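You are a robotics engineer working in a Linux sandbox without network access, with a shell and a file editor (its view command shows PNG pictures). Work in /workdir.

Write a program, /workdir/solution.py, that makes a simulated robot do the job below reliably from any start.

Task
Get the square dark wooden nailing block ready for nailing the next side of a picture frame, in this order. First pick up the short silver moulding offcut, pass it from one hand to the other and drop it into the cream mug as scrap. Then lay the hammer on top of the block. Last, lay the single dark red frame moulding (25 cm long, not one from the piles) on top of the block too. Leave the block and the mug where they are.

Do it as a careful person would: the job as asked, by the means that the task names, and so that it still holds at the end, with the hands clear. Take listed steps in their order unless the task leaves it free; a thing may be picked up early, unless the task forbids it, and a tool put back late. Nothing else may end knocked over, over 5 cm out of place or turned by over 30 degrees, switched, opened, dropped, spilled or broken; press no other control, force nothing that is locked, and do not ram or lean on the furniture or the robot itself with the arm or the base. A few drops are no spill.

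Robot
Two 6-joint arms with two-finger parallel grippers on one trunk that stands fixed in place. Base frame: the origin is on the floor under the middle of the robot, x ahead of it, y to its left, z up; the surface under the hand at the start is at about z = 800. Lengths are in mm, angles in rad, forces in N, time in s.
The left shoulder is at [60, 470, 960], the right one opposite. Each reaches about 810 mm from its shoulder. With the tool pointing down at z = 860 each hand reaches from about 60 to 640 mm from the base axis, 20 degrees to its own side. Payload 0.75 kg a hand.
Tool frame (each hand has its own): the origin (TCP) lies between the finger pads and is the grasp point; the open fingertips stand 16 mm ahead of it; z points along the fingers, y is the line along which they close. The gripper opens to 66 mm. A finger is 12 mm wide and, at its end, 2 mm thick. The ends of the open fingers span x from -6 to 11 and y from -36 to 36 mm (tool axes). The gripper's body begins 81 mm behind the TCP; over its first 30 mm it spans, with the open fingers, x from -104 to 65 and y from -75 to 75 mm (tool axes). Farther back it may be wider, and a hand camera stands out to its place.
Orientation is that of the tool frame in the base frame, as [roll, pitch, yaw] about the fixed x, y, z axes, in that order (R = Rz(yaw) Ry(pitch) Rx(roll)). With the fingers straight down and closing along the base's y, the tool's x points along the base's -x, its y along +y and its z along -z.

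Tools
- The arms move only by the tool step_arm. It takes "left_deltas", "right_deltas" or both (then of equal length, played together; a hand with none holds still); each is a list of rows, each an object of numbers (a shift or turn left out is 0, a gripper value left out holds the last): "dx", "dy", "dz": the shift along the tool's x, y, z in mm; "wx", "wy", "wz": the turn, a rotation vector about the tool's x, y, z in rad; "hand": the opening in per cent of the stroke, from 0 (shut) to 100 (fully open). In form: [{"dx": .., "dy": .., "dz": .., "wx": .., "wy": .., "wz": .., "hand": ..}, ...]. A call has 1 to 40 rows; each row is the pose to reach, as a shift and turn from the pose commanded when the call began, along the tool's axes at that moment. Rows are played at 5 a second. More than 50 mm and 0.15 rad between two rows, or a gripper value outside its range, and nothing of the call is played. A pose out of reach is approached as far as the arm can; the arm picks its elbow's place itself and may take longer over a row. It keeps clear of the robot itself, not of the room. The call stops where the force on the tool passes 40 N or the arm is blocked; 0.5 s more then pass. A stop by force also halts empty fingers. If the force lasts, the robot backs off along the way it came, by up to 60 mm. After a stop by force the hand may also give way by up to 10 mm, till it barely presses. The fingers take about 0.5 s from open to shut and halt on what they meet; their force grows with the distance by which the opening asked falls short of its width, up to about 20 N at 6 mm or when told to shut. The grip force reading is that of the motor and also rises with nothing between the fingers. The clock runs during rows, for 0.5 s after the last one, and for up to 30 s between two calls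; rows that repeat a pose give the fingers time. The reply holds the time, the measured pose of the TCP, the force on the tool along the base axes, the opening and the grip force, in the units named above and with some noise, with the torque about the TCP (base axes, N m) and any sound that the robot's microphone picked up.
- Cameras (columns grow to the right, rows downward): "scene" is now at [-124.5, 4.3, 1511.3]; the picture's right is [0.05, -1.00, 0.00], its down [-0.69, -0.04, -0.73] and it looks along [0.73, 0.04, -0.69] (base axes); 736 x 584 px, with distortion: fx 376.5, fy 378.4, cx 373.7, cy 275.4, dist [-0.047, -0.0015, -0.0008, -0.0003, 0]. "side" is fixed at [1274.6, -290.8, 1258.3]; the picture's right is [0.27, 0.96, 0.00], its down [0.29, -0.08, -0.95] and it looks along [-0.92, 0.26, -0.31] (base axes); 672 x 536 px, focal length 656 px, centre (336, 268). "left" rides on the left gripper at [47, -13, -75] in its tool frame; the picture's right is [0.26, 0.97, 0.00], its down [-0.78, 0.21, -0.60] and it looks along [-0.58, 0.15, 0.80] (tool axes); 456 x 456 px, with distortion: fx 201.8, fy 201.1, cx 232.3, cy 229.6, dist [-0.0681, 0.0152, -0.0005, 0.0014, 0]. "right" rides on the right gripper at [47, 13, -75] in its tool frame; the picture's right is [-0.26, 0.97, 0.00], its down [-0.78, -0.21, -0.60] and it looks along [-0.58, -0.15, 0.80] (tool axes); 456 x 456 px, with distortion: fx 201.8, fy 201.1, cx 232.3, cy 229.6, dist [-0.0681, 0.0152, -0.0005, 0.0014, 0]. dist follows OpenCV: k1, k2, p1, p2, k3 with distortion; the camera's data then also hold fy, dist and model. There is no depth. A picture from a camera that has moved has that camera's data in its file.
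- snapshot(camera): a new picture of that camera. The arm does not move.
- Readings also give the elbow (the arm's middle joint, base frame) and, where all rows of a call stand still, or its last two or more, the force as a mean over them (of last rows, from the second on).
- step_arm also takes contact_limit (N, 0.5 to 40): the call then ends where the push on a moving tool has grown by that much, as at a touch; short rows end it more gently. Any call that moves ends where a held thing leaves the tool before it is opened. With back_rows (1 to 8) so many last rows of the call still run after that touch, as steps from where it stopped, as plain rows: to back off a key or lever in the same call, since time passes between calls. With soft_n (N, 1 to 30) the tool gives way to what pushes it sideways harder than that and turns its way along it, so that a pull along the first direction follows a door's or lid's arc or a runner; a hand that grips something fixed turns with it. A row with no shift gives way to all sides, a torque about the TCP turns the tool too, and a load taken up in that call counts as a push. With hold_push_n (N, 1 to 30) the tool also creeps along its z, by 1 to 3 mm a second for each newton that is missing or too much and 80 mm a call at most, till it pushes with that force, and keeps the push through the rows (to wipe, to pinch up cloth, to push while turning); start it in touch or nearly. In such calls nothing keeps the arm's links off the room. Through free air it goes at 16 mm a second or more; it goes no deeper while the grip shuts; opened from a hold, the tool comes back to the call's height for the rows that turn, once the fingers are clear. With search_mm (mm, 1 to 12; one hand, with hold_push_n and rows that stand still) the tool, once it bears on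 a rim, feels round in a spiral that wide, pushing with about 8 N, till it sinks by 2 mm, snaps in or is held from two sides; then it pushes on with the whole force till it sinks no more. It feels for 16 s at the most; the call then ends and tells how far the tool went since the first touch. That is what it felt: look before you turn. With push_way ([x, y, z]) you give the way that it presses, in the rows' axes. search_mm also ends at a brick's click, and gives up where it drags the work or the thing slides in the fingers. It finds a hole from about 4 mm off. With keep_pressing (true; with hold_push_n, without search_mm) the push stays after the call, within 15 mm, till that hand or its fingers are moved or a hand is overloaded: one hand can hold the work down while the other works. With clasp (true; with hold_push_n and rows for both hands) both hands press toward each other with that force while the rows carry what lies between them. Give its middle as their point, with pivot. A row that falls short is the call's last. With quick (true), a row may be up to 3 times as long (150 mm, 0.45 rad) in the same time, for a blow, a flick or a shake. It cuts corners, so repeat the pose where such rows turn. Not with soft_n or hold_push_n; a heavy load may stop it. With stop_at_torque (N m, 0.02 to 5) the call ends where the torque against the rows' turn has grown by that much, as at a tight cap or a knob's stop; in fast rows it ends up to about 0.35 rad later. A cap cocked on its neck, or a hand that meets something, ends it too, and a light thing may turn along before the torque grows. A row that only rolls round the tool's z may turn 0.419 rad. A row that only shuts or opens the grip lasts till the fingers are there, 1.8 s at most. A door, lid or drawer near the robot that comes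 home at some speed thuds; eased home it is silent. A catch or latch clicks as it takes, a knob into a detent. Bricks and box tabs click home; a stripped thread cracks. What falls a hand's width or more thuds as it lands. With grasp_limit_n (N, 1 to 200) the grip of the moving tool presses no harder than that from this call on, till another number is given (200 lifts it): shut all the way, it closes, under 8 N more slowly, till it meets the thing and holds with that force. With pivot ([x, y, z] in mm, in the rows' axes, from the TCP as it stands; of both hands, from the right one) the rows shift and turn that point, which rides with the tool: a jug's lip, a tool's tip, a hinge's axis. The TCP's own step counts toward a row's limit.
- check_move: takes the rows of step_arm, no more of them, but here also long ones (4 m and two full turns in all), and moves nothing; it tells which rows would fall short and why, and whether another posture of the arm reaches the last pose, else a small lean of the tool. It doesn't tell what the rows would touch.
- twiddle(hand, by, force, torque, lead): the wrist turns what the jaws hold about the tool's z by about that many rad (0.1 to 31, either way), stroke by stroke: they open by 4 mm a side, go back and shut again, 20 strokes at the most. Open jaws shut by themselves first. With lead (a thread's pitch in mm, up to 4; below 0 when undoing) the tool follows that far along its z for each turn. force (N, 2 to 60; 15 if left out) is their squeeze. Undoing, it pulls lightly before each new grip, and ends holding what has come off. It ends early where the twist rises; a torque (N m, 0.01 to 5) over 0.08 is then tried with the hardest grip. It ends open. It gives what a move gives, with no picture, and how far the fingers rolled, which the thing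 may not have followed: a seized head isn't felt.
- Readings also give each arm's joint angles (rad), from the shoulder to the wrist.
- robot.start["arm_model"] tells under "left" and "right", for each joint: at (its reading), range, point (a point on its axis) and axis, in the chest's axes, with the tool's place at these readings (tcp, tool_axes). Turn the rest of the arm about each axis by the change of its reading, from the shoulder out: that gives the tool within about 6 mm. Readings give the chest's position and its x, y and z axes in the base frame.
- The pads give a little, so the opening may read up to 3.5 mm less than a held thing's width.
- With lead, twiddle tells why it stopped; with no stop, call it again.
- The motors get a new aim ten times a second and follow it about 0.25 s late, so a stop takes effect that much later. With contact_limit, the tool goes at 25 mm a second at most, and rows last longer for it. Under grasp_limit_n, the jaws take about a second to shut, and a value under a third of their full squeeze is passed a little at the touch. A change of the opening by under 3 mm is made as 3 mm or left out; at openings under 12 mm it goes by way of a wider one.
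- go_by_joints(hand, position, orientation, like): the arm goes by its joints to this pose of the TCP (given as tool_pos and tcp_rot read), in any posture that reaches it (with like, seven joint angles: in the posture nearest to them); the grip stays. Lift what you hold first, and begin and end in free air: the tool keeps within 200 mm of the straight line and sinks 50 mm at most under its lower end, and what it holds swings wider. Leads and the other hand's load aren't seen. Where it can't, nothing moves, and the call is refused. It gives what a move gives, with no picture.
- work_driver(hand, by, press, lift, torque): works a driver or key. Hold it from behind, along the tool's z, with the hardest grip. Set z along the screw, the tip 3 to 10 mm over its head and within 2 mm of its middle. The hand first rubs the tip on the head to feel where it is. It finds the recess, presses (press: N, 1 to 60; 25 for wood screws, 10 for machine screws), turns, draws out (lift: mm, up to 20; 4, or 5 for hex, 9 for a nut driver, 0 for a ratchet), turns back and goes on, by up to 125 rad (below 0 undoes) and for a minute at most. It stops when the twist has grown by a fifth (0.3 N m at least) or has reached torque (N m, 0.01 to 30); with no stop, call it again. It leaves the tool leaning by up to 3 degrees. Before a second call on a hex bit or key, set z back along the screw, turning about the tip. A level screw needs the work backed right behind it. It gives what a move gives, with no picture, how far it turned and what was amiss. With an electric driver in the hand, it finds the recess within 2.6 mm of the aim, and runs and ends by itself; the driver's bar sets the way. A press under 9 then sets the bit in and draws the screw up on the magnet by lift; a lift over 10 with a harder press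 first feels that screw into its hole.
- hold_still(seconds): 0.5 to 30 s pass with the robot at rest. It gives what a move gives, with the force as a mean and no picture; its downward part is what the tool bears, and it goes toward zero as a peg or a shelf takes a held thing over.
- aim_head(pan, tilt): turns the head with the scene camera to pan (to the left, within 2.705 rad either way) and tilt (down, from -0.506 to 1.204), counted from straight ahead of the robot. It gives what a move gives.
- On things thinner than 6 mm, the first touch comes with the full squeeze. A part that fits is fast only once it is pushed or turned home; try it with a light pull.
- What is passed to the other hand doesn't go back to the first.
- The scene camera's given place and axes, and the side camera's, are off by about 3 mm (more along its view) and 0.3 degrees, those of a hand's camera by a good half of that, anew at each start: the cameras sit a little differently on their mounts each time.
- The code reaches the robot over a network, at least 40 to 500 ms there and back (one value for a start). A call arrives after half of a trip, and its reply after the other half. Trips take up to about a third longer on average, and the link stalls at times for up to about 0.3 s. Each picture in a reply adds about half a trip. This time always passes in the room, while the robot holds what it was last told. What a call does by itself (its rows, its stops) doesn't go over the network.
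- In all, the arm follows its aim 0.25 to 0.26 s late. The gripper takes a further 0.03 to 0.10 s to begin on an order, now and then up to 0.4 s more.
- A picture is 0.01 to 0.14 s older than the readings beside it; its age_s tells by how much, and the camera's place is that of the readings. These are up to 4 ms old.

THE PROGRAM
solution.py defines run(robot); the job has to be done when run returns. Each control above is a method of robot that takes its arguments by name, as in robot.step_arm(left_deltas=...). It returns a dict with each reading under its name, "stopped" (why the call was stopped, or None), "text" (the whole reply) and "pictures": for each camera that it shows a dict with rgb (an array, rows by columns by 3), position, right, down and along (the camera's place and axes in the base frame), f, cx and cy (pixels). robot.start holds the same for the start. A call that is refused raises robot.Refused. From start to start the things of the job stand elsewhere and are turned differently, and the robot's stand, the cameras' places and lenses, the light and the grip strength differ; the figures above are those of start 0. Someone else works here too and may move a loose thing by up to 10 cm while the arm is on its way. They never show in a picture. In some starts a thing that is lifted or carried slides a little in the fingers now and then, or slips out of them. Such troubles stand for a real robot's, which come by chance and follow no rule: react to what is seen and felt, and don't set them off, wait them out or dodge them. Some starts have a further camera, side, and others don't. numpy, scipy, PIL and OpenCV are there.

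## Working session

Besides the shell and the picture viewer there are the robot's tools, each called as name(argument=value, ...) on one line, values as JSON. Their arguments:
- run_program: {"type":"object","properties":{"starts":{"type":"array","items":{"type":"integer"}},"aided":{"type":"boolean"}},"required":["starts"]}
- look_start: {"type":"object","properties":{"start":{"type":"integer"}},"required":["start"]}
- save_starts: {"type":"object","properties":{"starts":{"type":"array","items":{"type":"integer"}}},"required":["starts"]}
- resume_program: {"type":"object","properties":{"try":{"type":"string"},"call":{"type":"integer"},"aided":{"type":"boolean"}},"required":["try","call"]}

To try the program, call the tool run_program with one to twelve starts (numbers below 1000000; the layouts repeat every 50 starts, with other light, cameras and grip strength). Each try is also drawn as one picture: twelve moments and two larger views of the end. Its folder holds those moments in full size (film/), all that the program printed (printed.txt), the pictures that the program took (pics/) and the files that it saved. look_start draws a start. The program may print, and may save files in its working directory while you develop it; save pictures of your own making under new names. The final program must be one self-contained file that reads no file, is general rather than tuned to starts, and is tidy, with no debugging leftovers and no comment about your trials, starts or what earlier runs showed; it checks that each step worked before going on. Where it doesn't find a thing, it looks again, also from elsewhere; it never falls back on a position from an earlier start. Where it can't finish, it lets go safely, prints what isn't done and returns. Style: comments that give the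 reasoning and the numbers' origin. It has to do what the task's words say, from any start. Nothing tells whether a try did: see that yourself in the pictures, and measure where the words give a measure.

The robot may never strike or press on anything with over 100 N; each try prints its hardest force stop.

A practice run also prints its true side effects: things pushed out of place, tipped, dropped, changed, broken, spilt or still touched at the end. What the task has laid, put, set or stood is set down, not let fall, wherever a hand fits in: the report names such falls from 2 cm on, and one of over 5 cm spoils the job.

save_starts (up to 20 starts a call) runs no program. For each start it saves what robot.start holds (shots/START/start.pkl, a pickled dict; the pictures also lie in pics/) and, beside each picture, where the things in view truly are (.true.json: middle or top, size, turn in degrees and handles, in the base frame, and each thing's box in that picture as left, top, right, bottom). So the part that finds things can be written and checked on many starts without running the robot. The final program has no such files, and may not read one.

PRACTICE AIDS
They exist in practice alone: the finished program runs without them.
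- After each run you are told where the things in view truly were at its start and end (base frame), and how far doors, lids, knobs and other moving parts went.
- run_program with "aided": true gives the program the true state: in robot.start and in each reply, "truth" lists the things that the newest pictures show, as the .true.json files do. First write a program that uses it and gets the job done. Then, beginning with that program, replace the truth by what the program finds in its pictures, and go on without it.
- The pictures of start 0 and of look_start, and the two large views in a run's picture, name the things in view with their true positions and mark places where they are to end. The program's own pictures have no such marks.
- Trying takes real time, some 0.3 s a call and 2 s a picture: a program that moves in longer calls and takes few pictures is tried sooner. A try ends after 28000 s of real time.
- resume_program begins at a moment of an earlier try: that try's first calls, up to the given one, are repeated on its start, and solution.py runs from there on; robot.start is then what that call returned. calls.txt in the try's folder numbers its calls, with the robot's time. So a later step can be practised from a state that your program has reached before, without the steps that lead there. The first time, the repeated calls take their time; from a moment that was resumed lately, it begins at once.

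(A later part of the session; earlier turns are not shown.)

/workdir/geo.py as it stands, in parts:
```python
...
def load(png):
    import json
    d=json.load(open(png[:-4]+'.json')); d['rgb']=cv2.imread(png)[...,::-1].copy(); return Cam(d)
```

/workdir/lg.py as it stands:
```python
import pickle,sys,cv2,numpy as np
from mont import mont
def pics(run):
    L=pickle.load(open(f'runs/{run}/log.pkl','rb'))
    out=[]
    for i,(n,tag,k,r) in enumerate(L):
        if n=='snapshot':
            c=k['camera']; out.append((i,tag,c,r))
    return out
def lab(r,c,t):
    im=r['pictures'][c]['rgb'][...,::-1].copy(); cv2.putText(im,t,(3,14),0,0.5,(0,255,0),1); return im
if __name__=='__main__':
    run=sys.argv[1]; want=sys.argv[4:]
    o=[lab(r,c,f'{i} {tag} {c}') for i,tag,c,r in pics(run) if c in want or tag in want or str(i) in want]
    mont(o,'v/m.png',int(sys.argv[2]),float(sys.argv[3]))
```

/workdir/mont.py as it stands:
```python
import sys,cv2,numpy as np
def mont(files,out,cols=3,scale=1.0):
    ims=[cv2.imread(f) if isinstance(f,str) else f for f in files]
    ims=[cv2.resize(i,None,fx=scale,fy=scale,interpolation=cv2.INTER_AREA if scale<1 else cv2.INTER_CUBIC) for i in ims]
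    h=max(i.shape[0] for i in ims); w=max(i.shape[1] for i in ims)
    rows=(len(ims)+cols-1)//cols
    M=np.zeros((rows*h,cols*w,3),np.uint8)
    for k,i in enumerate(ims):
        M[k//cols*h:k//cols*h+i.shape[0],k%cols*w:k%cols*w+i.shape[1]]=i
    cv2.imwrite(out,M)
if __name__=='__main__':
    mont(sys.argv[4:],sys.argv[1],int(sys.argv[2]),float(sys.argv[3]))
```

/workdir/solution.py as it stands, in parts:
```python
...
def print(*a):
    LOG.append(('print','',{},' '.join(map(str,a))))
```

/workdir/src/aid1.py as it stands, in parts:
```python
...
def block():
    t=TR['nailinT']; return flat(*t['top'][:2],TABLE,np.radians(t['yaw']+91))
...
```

run_program(starts=[2,4,5,6,7,8,9,10,11,17], aided=true)

```text
start 2: the program ran to its end; ended at 163 s after 111 calls; force stops 0; side effects: none; picture: runs/006_start2/film.png
truly, at the start (base frame, mm): silver moulding offcut middle [385.0, 401.0, 809.0], turned -63.0 degrees; mug middle [423.0, -420.0, 847.0], turned -28.0 degrees; hammer middle [628.0, -242.0, 810.0], turned -18.0 degrees; nailing block top [522.0, 50.0, 830.0], turned -91.0 degrees; twenty-five centimetre red frame moulding middle [531.0, 279.0, 809.0], turned -12.0 degrees; nailing block middle [530.0, 50.0, 818.0], turned -90.0 degrees
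truly, at the end (base frame, mm): silver moulding offcut middle [416.0, -407.0, 837.0], turned 19.0 degrees; mug middle [423.0, -420.0, 847.0], turned -28.0 degrees; hammer middle [529.0, 31.0, 844.0], turned 17.0 degrees; nailing block top [522.0, 50.0, 830.0], turned -91.0 degrees; twenty-five centimetre red frame moulding middle [503.0, 95.0, 839.0], turned -178.0 degrees; drill speed switch middle [423.0, -537.0, 826.0], slid to 0.0 (shut 0.0, open 10.0); cordless drill middle [423.0, -610.0, 825.0], turned -3.0 degrees; charcoal picture frame middle [294.0, -624.0, 827.0], turned -92.0 degrees; drill trigger middle [448.0, -607.0, 825.0], slid to -0.0 (shut 0.0, open 8.0); black picture frame middle [292.0, -622.0, 809.0], turned -90.0 degrees; drill clutch ring middle [487.0, -568.0, 825.0], turned to -0.0 degrees (shut 0.0, open 288.0); drill chuck middle [520.0, -570.0, 824.0], turned to -0.0 degrees (shut 0.0, open 360.0); rear battery catch middle [386.0, -699.0, 826.0], turned to -0.0 degrees (shut 0.0, open 10.0); drill battery middle [414.0, -699.0, 825.0], turned -3.0 degrees; black spacer strip middle [566.0, -670.0, 803.0], turned -161.0 degrees; black spacer strip middle [582.0, -655.0, 803.0], turned -161.0 degrees
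truly, parts that move: drill speed switch slides from 0 (shut) to 10 (open) mm: 0 at the start, 0 to 0 on the way, 0 at the end; drill trigger slides from 0 (shut) to 8 (open) mm: -0 at the start, -0 to -0 on the way, -0 at the end; drill clutch ring turns from 0 (shut) to 288 (open) degrees: -0 at the start, -0 to -0 on the way, -0 at the end; drill chuck turns from 0 (shut) to 360 (open) degrees: -0 at the start, -0 to -0 on the way, -0 at the end; rear battery catch turns from 0 (shut) to 10 (open) degrees: -0 at the start, -0 to -0 on the way, -0 at the end; blue mini drawer slides from 0 (shut) to 88 (open) mm: -0 at the start, -0 to -0 on the way, -0 at the end; green mini drawer slides from 0 (shut) to 88 (open) mm: -0 at the start, -0 to -0 on the way, -0 at the end; front clamp screw turns from 0 (shut) to 1440 (open) degrees: 0 at the start, 0 to 0 on the way, 0 at the end

start 4: the program ran to its end; ended at 142 s after 103 calls; force stops 0; side effects: none; picture: runs/006_start4/film.png
truly, at the start (base frame, mm): silver moulding offcut middle [303.0, 203.0, 809.0], turned 117.0 degrees; mug middle [398.0, -233.0, 847.0], turned 89.0 degrees; hammer middle [549.0, -354.0, 810.0], turned -93.0 degrees; nailing block top [522.0, 0.0, 830.0], turned -91.0 degrees; twenty-five centimetre red frame moulding middle [490.0, 273.0, 809.0], turned -48.0 degrees; nailing block middle [530.0, 0.0, 818.0], turned -90.0 degrees
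truly, at the end (base frame, mm): silver moulding offcut middle [390.0, -256.0, 837.0], turned 27.0 degrees; mug middle [398.0, -233.0, 847.0], turned 89.0 degrees; hammer middle [514.0, -58.0, 840.0], turned -169.0 degrees; nailing block top [522.0, 1.0, 830.0], turned -91.0 degrees; twenty-five centimetre red frame moulding middle [506.0, 61.0, 839.0], turned 1.0 degrees; drill speed switch middle [423.0, -587.0, 826.0], slid to 0.0 (shut 0.0, open 10.0); cordless drill middle [423.0, -660.0, 825.0], turned -3.0 degrees; charcoal picture frame middle [294.0, -674.0, 827.0], turned -92.0 degrees; drill clutch ring middle [487.0, -618.0, 825.0], turned to -0.0 degrees (shut 0.0, open 288.0); drill trigger middle [448.0, -658.0, 825.0], slid to -0.0 (shut 0.0, open 8.0); black picture frame middle [292.0, -672.0, 809.0], turned -90.0 degrees; drill chuck middle [520.0, -620.0, 824.0], turned to -0.0 degrees (shut 0.0, open 360.0); rear battery catch middle [385.0, -749.0, 826.0], turned to -0.0 degrees (shut 0.0, open 10.0); drill battery middle [414.0, -749.0, 825.0], turned -3.0 degrees; front clamp screw middle [508.0, 710.0, 823.0], turned to 0.0 degrees (shut 0.0, open 1440.0); front clamp jaw middle [560.0, 710.0, 821.0], slid to 0.0 (shut 0.0, open 12.0)
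truly, parts that move: drill speed switch slides from 0 (shut) to 10 (open) mm: 0 at the start, 0 to 0 on the way, 0 at the end; drill clutch ring turns from 0 (shut) to 288 (open) degrees: -0 at the start, -0 to -0 on the way, -0 at the end; drill trigger slides from 0 (shut) to 8 (open) mm: -0 at the start, -0 to -0 on the way, -0 at the end; drill chuck turns from 0 (shut) to 360 (open) degrees: -0 at the start, -0 to -0 on the way, -0 at the end; rear battery catch turns from 0 (shut) to 10 (open) degrees: -0 at the start, -0 to -0 on the way, -0 at the end; front clamp screw turns from 0 (shut) to 1440 (open) degrees: 0 at the start, 0 to 0 on the way, 0 at the end; front clamp jaw slides from 0 (shut) to 12 (open) mm: 0 at the start, 0 to 0 on the way, 0 at the end; red mini drawer slides from 0 (shut) to 88 (open) mm: 0 at the start, 0 to 0 on the way, 0 at the end

start 5: the program ran to its end; ended at 178 s after 103 calls; force stops 0; side effects: none; picture: runs/006_start5/film.png
truly, at the start (base frame, mm): silver moulding offcut middle [345.0, 208.0, 809.0], turned 137.0 degrees; mug middle [342.0, -281.0, 847.0], turned -81.0 degrees; hammer middle [638.0, -229.0, 810.0], turned 20.0 degrees; nailing block top [572.0, 50.0, 830.0], turned -91.0 degrees; twenty-five centimetre red frame moulding middle [480.0, 333.0, 809.0], turned -115.0 degrees; nailing block middle [580.0, 50.0, 818.0], turned -90.0 degrees
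truly, at the end (base frame, mm): silver moulding offcut middle [357.0, 72.0, 809.0], turned 78.0 degrees; mug middle [342.0, -281.0, 847.0], turned -81.0 degrees; hammer middle [581.0, 17.0, 844.0], turned 13.0 degrees; nailing block top [572.0, 50.0, 830.0], turned -91.0 degrees; twenty-five centimetre red frame moulding middle [547.0, 96.0, 839.0], turned -1.0 degrees; charcoal picture frame middle [344.0, -624.0, 827.0], turned -92.0 degrees; drill speed switch middle [473.0, -537.0, 826.0], slid to 0.0 (shut 0.0, open 10.0); black picture frame middle [342.0, -622.0, 809.0], turned -90.0 degrees; cordless drill middle [473.0, -610.0, 825.0], turned -3.0 degrees; drill trigger middle [498.0, -608.0, 825.0], slid to -0.0 (shut 0.0, open 8.0); drill clutch ring middle [537.0, -568.0, 825.0], turned to -0.0 degrees (shut 0.0, open 288.0); rear battery catch middle [435.0, -699.0, 826.0], turned to -0.0 degrees (shut 0.0, open 10.0); drill chuck middle [570.0, -570.0, 824.0], turned to -0.0 degrees (shut 0.0, open 360.0); drill battery middle [464.0, -699.0, 825.0], turned -3.0 degrees; black spacer strip middle [616.0, -671.0, 803.0], turned -161.0 degrees; front clamp screw middle [558.0, 760.0, 823.0], turned to 0.0 degrees (shut 0.0, open 1440.0)
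truly, parts that move: drill speed switch slides from 0 (shut) to 10 (open) mm: 0 at the start, 0 to 0 on the way, 0 at the end; drill trigger slides from 0 (shut) to 8 (open) mm: -0 at the start, -0 to -0 on the way, -0 at the end; drill clutch ring turns from 0 (shut) to 288 (open) degrees: -0 at the start, -0 to -0 on the way, -0 at the end; rear battery catch turns from 0 (shut) to 10 (open) degrees: -0 at the start, -0 to -0 on the way, -0 at the end; drill chuck turns from 0 (shut) to 360 (open) degrees: -0 at the start, -0 to -0 on the way, -0 at the end; front clamp screw turns from 0 (shut) to 1440 (open) degrees: 0 at the start, 0 to 0 on the way, 0 at the end; blue mini drawer slides from 0 (shut) to 88 (open) mm: -0 at the start, -0 to -0 on the way, -0 at the end; green mini drawer slides from 0 (shut) to 88 (open) mm: -0 at the start, -0 to -0 on the way, -0 at the end

start 6: the program ran to its end; ended at 161 s after 101 calls; force stops 0; side effects: none; picture: runs/006_start6/film.png
truly, at the start (base frame, mm): silver moulding offcut middle [493.0, 338.0, 809.0], turned -90.0 degrees; mug middle [354.0, -318.0, 847.0], turned 64.0 degrees; hammer middle [549.0, -344.0, 810.0], turned -125.0 degrees; nailing block top [572.0, 50.0, 830.0], turned -91.0 degrees; twenty-five centimetre red frame moulding middle [571.0, 357.0, 809.0], turned 102.0 degrees; nailing block middle [580.0, 50.0, 818.0], turned -90.0 degrees
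truly, at the end (base frame, mm): silver moulding offcut middle [356.0, -331.0, 838.0], turned 15.0 degrees; mug middle [354.0, -318.0, 847.0], turned 64.0 degrees; hammer middle [530.0, 6.0, 840.0], turned -168.0 degrees; nailing block top [572.0, 50.0, 830.0], turned -91.0 degrees; twenty-five centimetre red frame moulding middle [553.0, 102.0, 839.0], turned 178.0 degrees; charcoal picture frame middle [344.0, -624.0, 827.0], turned -92.0 degrees; drill speed switch middle [473.0, -537.0, 826.0], slid to 0.0 (shut 0.0, open 10.0); black picture frame middle [342.0, -622.0, 809.0], turned -90.0 degrees; cordless drill middle [473.0, -610.0, 825.0], turned -3.0 degrees; drill trigger middle [498.0, -607.0, 825.0], slid to -0.0 (shut 0.0, open 8.0); drill clutch ring middle [537.0, -568.0, 825.0], turned to -0.0 degrees (shut 0.0, open 288.0); rear battery catch middle [436.0, -699.0, 826.0], turned to -0.0 degrees (shut 0.0, open 10.0); drill chuck middle [570.0, -570.0, 824.0], turned to -0.0 degrees (shut 0.0, open 360.0); drill battery middle [464.0, -699.0, 825.0], turned -3.0 degrees; black spacer strip middle [616.0, -670.0, 803.0], turned -161.0 degrees; black spacer strip middle [611.0, -683.0, 803.0], turned -161.0 degrees
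truly, parts that move: drill speed switch slides from 0 (shut) to 10 (open) mm: 0 at the start, 0 to 0 on the way, 0 at the end; drill trigger slides from 0 (shut) to 8 (open) mm: -0 at the start, -0 to -0 on the way, -0 at the end; drill clutch ring turns from 0 (shut) to 288 (open) degrees: -0 at the start, -0 to -0 on the way, -0 at the end; rear battery catch turns from 0 (shut) to 10 (open) degrees: -0 at the start, -0 to -0 on the way, -0 at the end; drill chuck turns from 0 (shut) to 360 (open) degrees: -0 at the start, -0 to -0 on the way, -0 at the end; front clamp screw turns from 0 (shut) to 1440 (open) degrees: 0 at the start, 0 to 0 on the way, 0 at the end; blue mini drawer slides from 0 (shut) to 88 (open) mm: -0 at the start, -0 to -0 on the way, -0 at the end; green mini drawer slides from 0 (shut) to 88 (open) mm: -0 at the start, -0 to -0 on the way, -0 at the end

start 7: the program ran to its end; ended at 141 s after 100 calls; force stops 0; side effects: none; picture: runs/006_start7/film.png
truly, at the start (base frame, mm): silver moulding offcut middle [262.0, 330.0, 809.0], turned 77.0 degrees; mug middle [343.0, -222.0, 847.0], turned -6.0 degrees; hammer middle [541.0, -216.0, 810.0], turned -104.0 degrees; nailing block top [522.0, 100.0, 830.0], turned -91.0 degrees; twenty-five centimetre red frame moulding middle [504.0, 377.0, 809.0], turned 82.0 degrees; nailing block middle [530.0, 100.0, 818.0], turned -90.0 degrees
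truly, at the end (base frame, mm): silver moulding offcut middle [319.0, -228.0, 838.0], turned 58.0 degrees; mug middle [343.0, -222.0, 847.0], turned -6.0 degrees; hammer middle [474.0, 38.0, 840.0], turned -155.0 degrees; nailing block top [521.0, 102.0, 830.0], turned -92.0 degrees; twenty-five centimetre red frame moulding middle [503.0, 155.0, 839.0], turned 0.0 degrees; drill speed switch middle [423.0, -487.0, 826.0], slid to 0.0 (shut 0.0, open 10.0); charcoal picture frame middle [294.0, -574.0, 827.0], turned -92.0 degrees; cordless drill middle [423.0, -560.0, 825.0], turned -3.0 degrees; black picture frame middle [292.0, -572.0, 809.0], turned -90.0 degrees; drill trigger middle [448.0, -558.0, 825.0], slid to -0.0 (shut 0.0, open 8.0); drill clutch ring middle [487.0, -518.0, 825.0], turned to -0.0 degrees (shut 0.0, open 288.0); rear battery catch middle [385.0, -649.0, 826.0], turned to -0.0 degrees (shut 0.0, open 10.0); drill battery middle [414.0, -649.0, 825.0], turned -3.0 degrees; drill chuck middle [520.0, -520.0, 824.0], turned to -0.0 degrees (shut 0.0, open 360.0); bronze water bottle middle [555.0, -742.0, 919.0], turned -90.0 degrees; black spacer strip middle [566.0, -621.0, 803.0], turned -161.0 degrees
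truly, parts that move: drill speed switch slides from 0 (shut) to 10 (open) mm: 0 at the start, 0 to 0 on the way, 0 at the end; drill trigger slides from 0 (shut) to 8 (open) mm: -0 at the start, -0 to -0 on the way, -0 at the end; drill clutch ring turns from 0 (shut) to 288 (open) degrees: -0 at the start, -0 to -0 on the way, -0 at the end; rear battery catch turns from 0 (shut) to 10 (open) degrees: -0 at the start, -0 to -0 on the way, -0 at the end; drill chuck turns from 0 (shut) to 360 (open) degrees: -0 at the start, -0 to -0 on the way, -0 at the end; red mini drawer slides from 0 (shut) to 88 (open) mm: 0 at the start, 0 to 0 on the way, 0 at the end; blue mini drawer slides from 0 (shut) to 88 (open) mm: -0 at the start, -0 to -0 on the way, -0 at the end; green mini drawer slides from 0 (shut) to 88 (open) mm: -0 at the start, -0 to -0 on the way, -0 at the end

start 8: the program ran to its end; ended at 158 s after 108 calls; force stops 0; side effects: hammer was let fall 4 cm into its place; picture: runs/006_start8/film.png
truly, at the start (base frame, mm): silver moulding offcut middle [423.0, 401.0, 809.0], turned 53.0 degrees; mug middle [273.0, -244.0, 847.0], turned -40.0 degrees; hammer middle [704.0, -155.0, 810.0], turned -8.0 degrees; nailing block top [522.0, 50.0, 830.0], turned -91.0 degrees; twenty-five centimetre red frame moulding middle [557.0, 289.0, 809.0], turned 68.0 degrees; nailing block middle [530.0, 50.0, 818.0], turned -90.0 degrees
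truly, at the end (base frame, mm): silver moulding offcut middle [266.0, -225.0, 837.0], turned 49.0 degrees; mug middle [273.0, -244.0, 847.0], turned -40.0 degrees; hammer middle [706.0, -160.0, 811.0], turned -11.0 degrees; nailing block top [522.0, 53.0, 830.0], turned -91.0 degrees; twenty-five centimetre red frame moulding middle [507.0, 114.0, 839.0], turned -179.0 degrees; drill speed switch middle [423.0, -537.0, 826.0], slid to 0.0 (shut 0.0, open 10.0); cordless drill middle [423.0, -610.0, 825.0], turned -3.0 degrees; charcoal picture frame middle [294.0, -624.0, 827.0], turned -92.0 degrees; drill trigger middle [448.0, -607.0, 825.0], slid to -0.0 (shut 0.0, open 8.0); black picture frame middle [292.0, -622.0, 809.0], turned -90.0 degrees; drill clutch ring middle [487.0, -568.0, 825.0], turned to -0.0 degrees (shut 0.0, open 288.0); drill chuck middle [520.0, -570.0, 824.0], turned to -0.0 degrees (shut 0.0, open 360.0); rear battery catch middle [386.0, -699.0, 826.0], turned to -0.0 degrees (shut 0.0, open 10.0); drill battery middle [414.0, -699.0, 825.0], turned -3.0 degrees; black spacer strip middle [566.0, -670.0, 803.0], turned -161.0 degrees; black spacer strip middle [582.0, -655.0, 803.0], turned -161.0 degrees
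truly, parts that move: drill speed switch slides from 0 (shut) to 10 (open) mm: 0 at the start, 0 to 0 on the way, 0 at the end; drill trigger slides from 0 (shut) to 8 (open) mm: -0 at the start, -0 to -0 on the way, -0 at the end; drill clutch ring turns from 0 (shut) to 288 (open) degrees: -0 at the start, -0 to -0 on the way, -0 at the end; drill chuck turns from 0 (shut) to 360 (open) degrees: -0 at the start, -0 to -0 on the way, -0 at the end; rear battery catch turns from 0 (shut) to 10 (open) degrees: -0 at the start, -0 to -0 on the way, -0 at the end; blue mini drawer slides from 0 (shut) to 88 (open) mm: -0 at the start, -0 to -0 on the way, -0 at the end; green mini drawer slides from 0 (shut) to 88 (open) mm: -0 at the start, -0 to -0 on the way, -0 at the end; pink mini drawer slides from 0 (shut) to 88 (open) mm: -0 at the start, -0 to -0 on the way, -0 at the end

start 9: the program ran to its end; ended at 150 s after 103 calls; force stops 0; side effects: none; picture: runs/006_start9/film.png
truly, at the start (base frame, mm): silver moulding offcut middle [348.0, 269.0, 809.0], turned -46.0 degrees; mug middle [296.0, -190.0, 847.0], turned 46.0 degrees; hammer middle [702.0, -223.0, 810.0], turned -22.0 degrees; nailing block top [522.0, 50.0, 830.0], turned -91.0 degrees; twenty-five centimetre red frame moulding middle [575.0, 292.0, 809.0], turned 24.0 degrees; nailing block middle [530.0, 50.0, 818.0], turned -90.0 degrees
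truly, at the end (base frame, mm): silver moulding offcut middle [289.0, -195.0, 838.0], turned 58.0 degrees; mug middle [296.0, -190.0, 847.0], turned 46.0 degrees; hammer middle [536.0, 10.0, 844.0], turned 5.0 degrees; nailing block top [522.0, 50.0, 830.0], turned -91.0 degrees; twenty-five centimetre red frame moulding middle [502.0, 106.0, 839.0], turned -173.0 degrees; drill speed switch middle [423.0, -537.0, 826.0], slid to 0.0 (shut 0.0, open 10.0); cordless drill middle [423.0, -610.0, 825.0], turned -3.0 degrees; charcoal picture frame middle [294.0, -624.0, 827.0], turned -92.0 degrees; drill trigger middle [448.0, -607.0, 825.0], slid to -0.0 (shut 0.0, open 8.0); black picture frame middle [292.0, -622.0, 809.0], turned -90.0 degrees; drill clutch ring middle [487.0, -568.0, 825.0], turned to -0.0 degrees (shut 0.0, open 288.0); drill chuck middle [520.0, -570.0, 824.0], turned to -0.0 degrees (shut 0.0, open 360.0); rear battery catch middle [386.0, -699.0, 826.0], turned to -0.0 degrees (shut 0.0, open 10.0); drill battery middle [414.0, -699.0, 825.0], turned -3.0 degrees; black spacer strip middle [566.0, -670.0, 803.0], turned -161.0 degrees; black spacer strip middle [582.0, -655.0, 803.0], turned -161.0 degrees
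truly, parts that move: drill speed switch slides from 0 (shut) to 10 (open) mm: 0 at the start, 0 to 0 on the way, 0 at the end; drill trigger slides from 0 (shut) to 8 (open) mm: -0 at the start, -0 to -0 on the way, -0 at the end; drill clutch ring turns from 0 (shut) to 288 (open) degrees: -0 at the start, -0 to -0 on the way, -0 at the end; drill chuck turns from 0 (shut) to 360 (open) degrees: -0 at the start, -0 to -0 on the way, -0 at the end; rear battery catch turns from 0 (shut) to 10 (open) degrees: -0 at the start, -0 to -0 on the way, -0 at the end; front clamp screw turns from 0 (shut) to 1440 (open) degrees: 0 at the start, 0 to 0 on the way, 0 at the end; red mini drawer slides from 0 (shut) to 88 (open) mm: 0 at the start, 0 to 0 on the way, 0 at the end; blue mini drawer slides from 0 (shut) to 88 (open) mm: -0 at the start, -0 to -0 on the way, -0 at the end

start 10: the program ran to its end; ended at 154 s after 99 calls; force stops 0; side effects: none; picture: runs/006_start10/film.png
truly, at the start (base frame, mm): silver moulding offcut middle [259.0, 279.0, 809.0], turned 120.0 degrees; mug middle [370.0, -373.0, 847.0], turned 101.0 degrees; hammer middle [601.0, -332.0, 810.0], turned -113.0 degrees; nailing block top [522.0, 0.0, 830.0], turned -91.0 degrees; twenty-five centimetre red frame moulding middle [447.0, 274.0, 809.0], turned 89.0 degrees; nailing block middle [530.0, 0.0, 818.0], turned -90.0 degrees
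truly, at the end (base frame, mm): silver moulding offcut middle [364.0, -390.0, 838.0], turned 9.0 degrees; mug middle [370.0, -373.0, 847.0], turned 101.0 degrees; hammer middle [510.0, -47.0, 840.0], turned -170.0 degrees; nailing block top [522.0, 0.0, 830.0], turned -91.0 degrees; twenty-five centimetre red frame moulding middle [505.0, 61.0, 839.0], turned -178.0 degrees; drill speed switch middle [423.0, -587.0, 826.0], slid to 0.0 (shut 0.0, open 10.0); cordless drill middle [423.0, -660.0, 825.0], turned -3.0 degrees; charcoal picture frame middle [294.0, -674.0, 827.0], turned -92.0 degrees; drill clutch ring middle [487.0, -618.0, 825.0], turned to -0.0 degrees (shut 0.0, open 288.0); drill trigger middle [448.0, -658.0, 825.0], slid to -0.0 (shut 0.0, open 8.0); black picture frame middle [292.0, -672.0, 809.0], turned -90.0 degrees; drill chuck middle [520.0, -620.0, 824.0], turned to -0.0 degrees (shut 0.0, open 360.0); rear battery catch middle [385.0, -749.0, 826.0], turned to -0.0 degrees (shut 0.0, open 10.0); drill battery middle [414.0, -749.0, 825.0], turned -3.0 degrees; front clamp screw middle [508.0, 710.0, 823.0], turned to 0.0 degrees (shut 0.0, open 1440.0); front clamp jaw middle [560.0, 710.0, 821.0], slid to 0.0 (shut 0.0, open 12.0)
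truly, parts that move: drill speed switch slides from 0 (shut) to 10 (open) mm: 0 at the start, 0 to 0 on the way, 0 at the end; drill clutch ring turns from 0 (shut) to 288 (open) degrees: -0 at the start, -0 to -0 on the way, -0 at the end; drill trigger slides from 0 (shut) to 8 (open) mm: -0 at the start, -0 to -0 on the way, -0 at the end; drill chuck turns from 0 (shut) to 360 (open) degrees: -0 at the start, -0 to -0 on the way, -0 at the end; rear battery catch turns from 0 (shut) to 10 (open) degrees: -0 at the start, -0 to -0 on the way, -0 at the end; red mini drawer slides from 0 (shut) to 88 (open) mm: 0 at the start, 0 to 0 on the way, 0 at the end; blue mini drawer slides from 0 (shut) to 88 (open) mm: -0 at the start, -0 to -0 on the way, -0 at the end; front clamp screw turns from 0 (shut) to 1440 (open) degrees: 0 at the start, 0 to 0 on the way, 0 at the end

start 11: the program ran to its end; ended at 144 s after 105 calls; force stops 0; side effects: hammer was dropped, not set down; hammer was let fall 6 cm into its place; picture: runs/006_start11/film.png
truly, at the start (base frame, mm): silver moulding offcut middle [292.0, 354.0, 809.0], turned 27.0 degrees; mug middle [303.0, -405.0, 847.0], turned 136.0 degrees; hammer middle [581.0, -275.0, 810.0], turned -31.0 degrees; nailing block top [522.0, 0.0, 830.0], turned -91.0 degrees; twenty-five centimetre red frame moulding middle [553.0, 292.0, 809.0], turned 141.0 degrees; nailing block middle [530.0, 0.0, 818.0], turned -90.0 degrees
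truly, at the end (base frame, mm): silver moulding offcut middle [335.0, -419.0, 857.0], turned 8.0 degrees; mug middle [303.0, -405.0, 847.0], turned 136.0 degrees; hammer middle [576.0, -163.0, 819.0], turned -12.0 degrees; nailing block top [522.0, 0.0, 830.0], turned -91.0 degrees; twenty-five centimetre red frame moulding middle [554.0, 304.0, 815.0], turned 144.0 degrees; drill speed switch middle [423.0, -587.0, 826.0], slid to 0.0 (shut 0.0, open 10.0); cordless drill middle [423.0, -660.0, 825.0], turned -3.0 degrees; charcoal picture frame middle [294.0, -674.0, 827.0], turned -92.0 degrees; drill clutch ring middle [487.0, -618.0, 825.0], turned to -0.0 degrees (shut 0.0, open 288.0); drill trigger middle [448.0, -657.0, 825.0], slid to -0.0 (shut 0.0, open 8.0); black picture frame middle [292.0, -672.0, 809.0], turned -90.0 degrees; drill chuck middle [520.0, -620.0, 824.0], turned to -0.0 degrees (shut 0.0, open 360.0); rear battery catch middle [386.0, -749.0, 826.0], turned to -0.0 degrees (shut 0.0, open 10.0); drill battery middle [414.0, -749.0, 825.0], turned -3.0 degrees; front clamp screw middle [508.0, 710.0, 823.0], turned to 0.0 degrees (shut 0.0, open 1440.0); front clamp jaw middle [560.0, 710.0, 821.0], slid to 0.0 (shut 0.0, open 12.0)
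truly, parts that move: drill speed switch slides from 0 (shut) to 10 (open) mm: 0 at the start, 0 to 0 on the way, 0 at the end; drill clutch ring turns from 0 (shut) to 288 (open) degrees: -0 at the start, -0 to -0 on the way, -0 at the end; drill trigger slides from 0 (shut) to 8 (open) mm: -0 at the start, -0 to -0 on the way, -0 at the end; drill chuck turns from 0 (shut) to 360 (open) degrees: -0 at the start, -0 to -0 on the way, -0 at the end; rear battery catch turns from 0 (shut) to 10 (open) degrees: -0 at the start, -0 to -0 on the way, -0 at the end; front clamp screw turns from 0 (shut) to 1440 (open) degrees: 0 at the start, 0 to 0 on the way, 0 at the end; red mini drawer slides from 0 (shut) to 88 (open) mm: 0 at the start, 0 to 0 on the way, 0 at the end; front clamp jaw slides from 0 (shut) to 12 (open) mm: 0 at the start, 0 to 0 on the way, 0 at the end

start 17: the program ran to its end; ended at 147 s after 106 calls; force stops 0; side effects: none; picture: runs/006_start17/film.png
truly, at the start (base frame, mm): silver moulding offcut middle [431.0, 476.0, 809.0], turned 103.0 degrees; mug middle [325.0, -361.0, 847.0], turned -136.0 degrees; hammer middle [385.0, -82.0, 810.0], turned 178.0 degrees; nailing block top [522.0, 100.0, 830.0], turned -91.0 degrees; twenty-five centimetre red frame moulding middle [590.0, 368.0, 809.0], turned -82.0 degrees; nailing block middle [530.0, 100.0, 818.0], turned -90.0 degrees
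truly, at the end (base frame, mm): silver moulding offcut middle [329.0, -353.0, 837.0], turned 26.0 degrees; mug middle [325.0, -361.0, 847.0], turned -136.0 degrees; hammer middle [472.0, 21.0, 840.0], turned -157.0 degrees; nailing block top [522.0, 101.0, 830.0], turned -91.0 degrees; twenty-five centimetre red frame moulding middle [502.0, 156.0, 839.0], turned 0.0 degrees; drill speed switch middle [423.0, -487.0, 826.0], slid to 0.0 (shut 0.0, open 10.0); charcoal picture frame middle [294.0, -574.0, 827.0], turned -92.0 degrees; cordless drill middle [423.0, -560.0, 825.0], turned -3.0 degrees; black picture frame middle [292.0, -572.0, 809.0], turned -90.0 degrees; drill trigger middle [448.0, -557.0, 825.0], slid to -0.0 (shut 0.0, open 8.0); drill clutch ring middle [487.0, -518.0, 825.0], turned to -0.0 degrees (shut 0.0, open 288.0); rear battery catch middle [386.0, -649.0, 826.0], turned to -0.0 degrees (shut 0.0, open 10.0); drill battery middle [414.0, -649.0, 825.0], turned -3.0 degrees; drill chuck middle [520.0, -520.0, 824.0], turned to -0.0 degrees (shut 0.0, open 360.0); bronze water bottle middle [555.0, -742.0, 919.0], turned -90.0 degrees; black spacer strip middle [566.0, -620.0, 803.0], turned -161.0 degrees
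truly, parts that move: drill speed switch slides from 0 (shut) to 10 (open) mm: 0 at the start, 0 to 0 on the way, 0 at the end; drill trigger slides from 0 (shut) to 8 (open) mm: -0 at the start, -0 to -0 on the way, -0 at the end; drill clutch ring turns from 0 (shut) to 288 (open) degrees: -0 at the start, -0 to -0 on the way, -0 at the end; rear battery catch turns from 0 (shut) to 10 (open) degrees: -0 at the start, -0 to -0 on the way, -0 at the end; drill chuck turns from 0 (shut) to 360 (open) degrees: -0 at the start, -0 to -0 on the way, -0 at the end; blue mini drawer slides from 0 (shut) to 88 (open) mm: -0 at the start, -0 to -0 on the way, -0 at the end; green mini drawer slides from 0 (shut) to 88 (open) mm: -0 at the start, -0 to -0 on the way, -0 at the end; pink mini drawer slides from 0 (shut) to 88 (open) mm: -0 at the start, -0 to -0 on the way, -0 at the end
```

```bash
cd /workdir; cat > calls.py <<'E'
import pickle,sys,numpy as np
L=pickle.load(open(f'runs/{sys.argv[1]}/log.pkl','rb')); a=int(sys.argv[2]); b=int(sys.argv[3]); side=sys.argv[4] if len(sys.argv)>4 else None
n=0
for name,tag,k,r in L:
    if name=='print':
        if a<=n<=b: print('      #',r[:200])
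        continue
    if name!='start': n+=1
    if not a<=n<=b: continue
    if name=='snapshot': print(n,'snap',tag,k['camera']); continue
    for s in ('left','right'):
        if s+'_deltas' in k and (side is None or s[0]==side):
            print(n,s[0],'t',r['t'],'rows',len(k[s+'_deltas']),r[s+'_tool_pos'],'F',r[s+'_wrist_force'],'w',r[s+'_gripper_width'],r[s+'_gripper_force'],(r['stopped'] or '')[:70], [l for l in r['text'].split('\n') if 'sound' in l or 'thud' in l])
E
python calls.py 006_start8 48 72; echo; python calls.py 006_start11 18 105
```

```text
48 snap hammer110 right
49 r t 76.0 rows 5 [641.0, -149.5, 860.8] F [29.7, 20.2, -1.0] w 46.1 0.1  []
50 snap hammer65 right
51 r t 77.0 rows 2 [640.9, -147.3, 849.9] F [28.8, 22.6, -4.7] w 46.1 0.1  []
52 r t 78.0 rows 2 [641.9, -149.5, 851.2] F [5.1, 3.6, -7.1] w 46.1 0.1  []
53 snap hammer35 right
54 r t 79.7 rows 5 [647.6, -147.9, 850.8] F [7.9, 6.1, 4.0] w 46.1 0.0  []
55 r t 80.9 rows 3 [644.8, -149.5, 832.1] F [-4.2, -2.1, 4.4] w 46.1 0.0  []
56 r t 81.9 rows 2 [641.8, -151.3, 820.8] F [-26.0, -19.9, 2.1] w 46.1 0.1  []
57 r t 82.9 rows 2 [641.8, -151.0, 821.3] F [-21.7, -16.5, 1.6] w 46.1 0.0  []
58 snap hammer8 right
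59 r t 84.3 rows 4 [642.5, -148.4, 818.2] F [0.4, -0.2, -2.2] w 46.1 0.4 stopped in row 4 (right hand): the force on the tool changed by as muc []
60 r t 85.5 rows 2 [642.2, -148.9, 818.0] F [15.0, 11.1, 0.1] w 17.5 28.1  []
61 r t 88.3 rows 9 [639.1, -151.6, 874.2] F [3.2, 2.5, 0.0] w 0.0 19.5 stopped in row 9 (right hand): the held thing left the tool; the comma []
      #    [61] !! ['stopped in row 9 (right hand): the held thing left the tool; the commanded pose is now the measured one']
62 snap hammerheld right
      # hammer [706.0, -160.0, 811.0] yaw -11.0 tilt 0 z [800.0, 821.0] [ 700.72593414 -157.90591761  865.09342848]
63 r t 91.8 rows 14 [492.8, 8.9, 877.1] F [8.3, 11.4, -4.3] w 0.0 20.0  []
64 r t 92.8 rows 2 [493.0, 11.7, 892.4] F [16.6, 23.6, -2.7] w 0.0 19.6  []
65 snap hammerover right
66 snap hammerover scene
      # hammer [706.0, -160.0, 811.0] yaw -11.0 tilt 0 z [800.0, 821.0] [552.29291678  30.26432405 884.64333237]
67 r t 94.8 rows 6 [492.5, 14.8, 880.7] F [4.4, 8.3, 2.3] w 0.0 20.4  []
68 r t 95.8 rows 2 [492.7, 12.1, 865.9] F [-3.1, -3.8, 3.4] w 0.0 19.5  []
69 r t 96.7 rows 2 [492.7, 10.1, 858.7] F [-8.6, -13.9, 1.8] w 0.0 19.6  []
70 r t 98.4 rows 5 [494.2, 10.4, 848.0] F [3.6, 8.2, -0.2] w 0.0 19.7 stopped in row 5 (right hand): the force on the tool changed by as muc []
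71 snap hammerdown side
      # hammer [706.0, -160.0, 811.0] yaw -11.0 tilt 0 z [800.0, 821.0]
72 r t 99.9 rows 2 [495.4, 8.3, 848.6] F [-3.6, -6.0, 0.3] w 17.9 0.0  []

18 l t 26.8 rows 2 [305.5, 38.3, 896.4] F [-9.2, 9.5, 3.0] w 29.0 27.2  []
19 l t 27.8 rows 2 [305.8, 39.5, 895.3] F [-10.9, 10.6, 2.5] w 29.0 27.7  []
20 snap offerL left
      # silver [313.0, 33.0, 901.0] yaw -93.0 tilt 56 z [855.0, 947.0] [307.37099794  32.21572457 893.55034376]
21 r t 32.2 rows 18 [304.7, -73.8, 1013.3] F [-7.4, -11.6, -1.4] w 52.0 0.2  []
22 r t 34.2 rows 7 [304.9, -26.2, 962.7] F [-7.6, -12.7, 0.6] w 52.0 0.1  []
23 snap hand60 right
24 r t 35.8 rows 4 [307.0, -7.5, 939.8] F [-6.9, -10.7, 1.6] w 52.0 0.1  []
25 snap hand30 right
26 r t 37.5 rows 5 [310.7, 11.7, 920.3] F [-7.4, -20.8, 6.7] w 51.2 0.1  []
27 r t 38.5 rows 2 [312.0, 12.8, 919.6] F [3.5, -10.1, 10.4] w 50.7 0.1  []
28 r t 39.5 rows 2 [311.3, 12.9, 918.1] F [-1.0, -18.1, 6.7] w 51.0 0.1  []
29 r t 40.6 rows 2 [307.8, 12.3, 915.9] F [9.7, -4.4, 6.5] w 51.4 0.1  []
30 snap hand0 right
31 snap hand0L left
32 r t 42.1 rows 2 [298.0, 16.2, 915.5] F [1.8, -5.9, 5.6] w 15.4 27.4  []
33 l t 43.3 rows 2 [307.2, 41.7, 887.8] F [-4.9, 8.2, -2.2] w 50.2 0.9  []
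34 l t 45.3 rows 7 [309.8, 89.6, 929.4] F [10.8, -12.0, -5.9] w 49.9 0.0  []
35 snap heldR right
      # silver [306.0, 36.0, 892.0] yaw -94.0 tilt 53 z [846.0, 937.0] [300.86046279  35.54584945 884.85766181]
36 l t 50.9 rows 24 [326.4, 473.2, 1077.0] F [-2.3, -0.4, -8.3] w 65.9 0.0  []
37 r t 53.5 rows 10 [291.9, -21.3, 1018.3] F [-11.0, -20.3, -8.5] w 15.4 28.3  []
38 r t 57.5 rows 17 [301.7, -413.0, 998.2] F [13.1, 4.8, 3.1] w 15.2 28.5  []
39 snap mug915 right
40 r t 58.7 rows 2 [304.0, -415.4, 998.1] F [12.5, 3.6, 3.5] w 15.2 28.2  []
41 snap mug915 right
      # silver [328.0, -416.0, 978.0] yaw 140.0 tilt 94 z [926.0, 1029.0] [ 314.92812764 -418.66205376  965.06858342] [ 316.66745621 -418.19850904  800.        ]
42 r t 63.5 rows 11 [309.3, -416.7, 912.3] F [0.2, -2.6, 7.1] w 15.0 27.8  []
43 r t 64.7 rows 2 [309.0, -416.8, 911.9] F [0.2, -0.8, 7.0] w 34.1 0.0  []
44 r t 67.3 rows 10 [304.9, -416.6, 1002.6] F [2.7, -0.7, -9.4] w 34.1 0.0  []
45 r t 68.6 rows 2 [305.3, -416.2, 1004.3] F [0.6, -0.7, -8.2] w 65.9 0.0  []
46 snap dropped right
47 l t 70.3 rows 5 [327.5, 471.4, 1080.9] F [-9.1, 1.3, -7.5] w 65.9 0.0  []
47 r t 70.3 rows 5 [327.3, -467.7, 1085.6] F [-11.2, 1.5, -8.2] w 65.9 0.2  []
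48 snap dropped scene
      # hammer 18 (0, 10, 0, array([  5., -45.]), 5)
49 r t 74.2 rows 15 [528.8, -252.4, 923.9] F [-15.7, -11.3, -2.3] w 65.9 0.0  []
50 snap hammer110 right
51 r t 76.0 rows 5 [530.4, -247.3, 883.5] F [5.0, 2.1, 4.7] w 46.1 0.0  []
52 snap hammer65 right
53 r t 77.5 rows 4 [530.9, -246.4, 856.2] F [2.7, 0.7, 6.1] w 46.1 0.1  []
54 r t 78.5 rows 2 [529.5, -247.2, 851.5] F [2.6, 0.7, 6.0] w 46.1 0.1  []
55 snap hammer35 right
56 r t 80.3 rows 5 [528.5, -247.2, 823.7] F [0.5, 0.3, 5.2] w 46.1 0.0  []
57 snap hammer8 right
58 r t 82.0 rows 4 [530.1, -246.0, 817.0] F [-0.8, 1.6, 13.9] w 45.0 0.0  []
59 r t 83.2 rows 2 [532.0, -244.6, 816.9] F [10.3, 8.0, 14.0] w 17.3 27.9  []
60 r t 85.6 rows 9 [523.8, -250.3, 854.8] F [1.9, 2.1, -10.8] w 17.3 28.1  []
61 snap hammerheld right
      # hammer [579.0, -274.0, 848.0] yaw -30.0 tilt 2 z [835.0, 861.0] [ 572.18772574 -281.20771075  846.07581441]
62 r t 88.5 rows 13 [489.0, -97.1, 911.9] F [-8.1, -6.8, -2.4] w 0.0 22.4 stopped in row 9 (right hand): the held thing left the tool; the comma []
      #    [62] !! ['stopped in row 9 (right hand): the held thing left the tool; the commanded pose is now the measured one']
63 r t 89.9 rows 4 [469.4, -52.7, 897.0] F [-16.5, -20.0, -2.5] w 0.0 21.6  []
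64 r t 91.0 rows 2 [469.2, -48.7, 892.2] F [-17.9, -19.6, -3.7] w 0.0 22.2  []
65 snap hammerover right
66 snap hammerover scene
      # hammer [576.0, -163.0, 819.0] yaw -12.0 tilt 21 z [787.0, 852.0] [526.72904596 -44.56250108 885.41325016]
67 r t 93.1 rows 6 [470.7, -46.0, 863.2] F [3.0, 3.4, 5.7] w 0.0 21.7  []
68 r t 94.1 rows 2 [467.7, -49.6, 855.7] F [5.4, 5.0, 5.0] w 0.0 21.6  []
69 r t 95.1 rows 2 [469.4, -49.5, 855.8] F [1.0, 1.8, 3.1] w 0.0 22.2  []
70 r t 96.1 rows 2 [469.0, -49.2, 855.7] F [-0.7, 1.8, 0.9] w 0.0 21.7  []
71 r t 97.8 rows 5 [471.2, -47.6, 850.5] F [2.7, 3.3, 5.0] w 0.0 21.8  []
72 snap hammerdown side
      # hammer [576.0, -163.0, 819.0] yaw -12.0 tilt 21 z [787.0, 852.0]
73 r t 99.1 rows 2 [471.2, -47.8, 849.9] F [-1.5, -0.9, 4.8] w 17.9 0.2  []
74 r t 101.1 rows 7 [470.2, -50.9, 889.4] F [1.0, 0.9, -7.8] w 17.9 0.1  []
75 snap hammerlaid right
      # hammer [576.0, -163.0, 819.0] yaw -12.0 tilt 21 z [787.0, 852.0] [527. -45. 830.] 5.0
76 r t 102.7 rows 4 [468.1, -53.7, 949.9] F [8.6, 8.6, -4.7] w 65.6 0.0  []
77 r t 107.3 rows 20 [331.3, -476.5, 1081.9] F [11.3, 1.8, 2.6] w 65.6 0.0  []
78 snap hammerlaid scene
      # moulding 22 (1, 15, 0, array([-20.,  58.]), 180)
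79 l t 111.1 rows 15 [553.5, 296.4, 926.7] F [-19.4, 6.8, -2.0] w 65.9 0.0  []
80 snap twenty110 left
81 l t 112.9 rows 5 [557.6, 287.3, 888.4] F [5.3, -2.0, 6.2] w 55.8 0.0  []
82 snap twenty65 left
83 l t 114.7 rows 5 [553.7, 289.2, 853.1] F [5.5, -2.2, 5.6] w 55.8 0.0  []
84 snap twenty35 left
85 l t 116.5 rows 5 [553.7, 290.2, 824.1] F [4.3, -1.7, 6.6] w 55.8 0.0  []
86 snap twenty8 left
87 l t 118.2 rows 4 [554.3, 290.8, 819.3] F [-0.5, -0.2, 3.2] w 55.4 0.0 stopped in row 4 (left hand): the force on the tool changed by as much []
88 l t 120.0 rows 2 [554.3, 290.8, 819.2] F [9.2, -2.9, 1.1] w 29.1 27.3  []
89 l t 123.2 rows 9 [549.4, 291.9, 877.8] F [9.1, -2.7, 2.1] w 0.0 22.5 stopped in row 9 (left hand): the held thing left the tool; the comman []
      #    [89] !! ['stopped in row 9 (left hand): the held thing left the tool; the commanded pose is now the measured one']
90 snap twentyheld left
      # twenty [554.0, 304.0, 815.0] yaw 144.0 tilt 90 z [800.0, 830.0] [547.76905803 293.20037519 868.66659687]
91 l t 126.9 rows 15 [504.9, 59.2, 897.0] F [-24.1, 24.5, -4.7] w 0.0 22.1  []
92 l t 128.1 rows 2 [504.0, 58.5, 894.1] F [4.8, -5.5, 4.3] w 0.0 22.0  []
93 snap twentyover left
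94 snap twentyover scene
      # twenty [554.0, 304.0, 815.0] yaw 144.0 tilt 90 z [800.0, 830.0] [502.26158077  58.62522013 884.89498949]
95 l t 130.3 rows 6 [503.3, 58.6, 867.0] F [5.6, -6.5, 7.2] w 0.0 21.9  []
96 l t 131.3 rows 2 [502.3, 59.6, 856.4] F [-16.7, 18.2, 0.1] w 0.0 22.1  []
97 l t 132.4 rows 2 [503.3, 59.2, 859.5] F [-14.8, 13.9, 0.1] w 0.0 21.9  []
98 l t 134.1 rows 5 [506.1, 57.5, 848.7] F [1.7, -2.2, 6.9] w 0.0 21.5  []
99 snap twentydown side
      # twenty [554.0, 304.0, 815.0] yaw 144.0 tilt 90 z [800.0, 830.0]
100 l t 135.4 rows 2 [507.0, 58.7, 848.8] F [10.0, -10.4, 10.9] w 17.8 0.1  []
101 l t 137.4 rows 7 [504.9, 60.3, 894.1] F [-11.1, 9.6, -7.0] w 17.9 0.1  []
102 snap twentylaid left
      # twenty [554.0, 304.0, 815.0] yaw 144.0 tilt 90 z [800.0, 830.0] [502.  59. 830.] 180.0
103 l t 139.0 rows 4 [496.5, 69.1, 947.7] F [5.4, -5.5, -5.2] w 65.6 0.0  []
104 l t 143.6 rows 20 [328.9, 473.6, 1082.6] F [7.8, -0.5, 1.1] w 65.6 0.1  []
105 snap twentylaid scene
```

```bash
cd /workdir
python -c "
from lg import *
import glob
o=[]
for run in sorted(glob.glob('runs/006*'))+['runs/005_start14','runs/005_start3']:
    run=run[5:]
    P=pics(run)
    print(run,[r for n,t,k,r in pickle.load(open(f'runs/{run}/log.pkl','rb')) if n=='print' and 'MOVED' in r])
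    o+=[lab(r,c,f'{run[4:]} {i} {tag} {c}') for i,tag,c,r in P if tag=='mug915'][-1:]
    o+=[lab(r,c,f'{run[4:]} {i} {tag} {c}') for i,tag,c,r in P if tag=='dropped' and c=='right'][-1:]
mont([i[:300,60:400] for i in o],'v/m.png',6,0.95)
"
```

```text
006_start10 []
006_start11 []
006_start17 ['MOVED at 35 hammer [ 58. -51.   0.]']
006_start2 []
006_start4 []
006_start5 []
006_start6 []
006_start7 []
006_start8 []
006_start9 []
005_start14 []
005_start3 []
```

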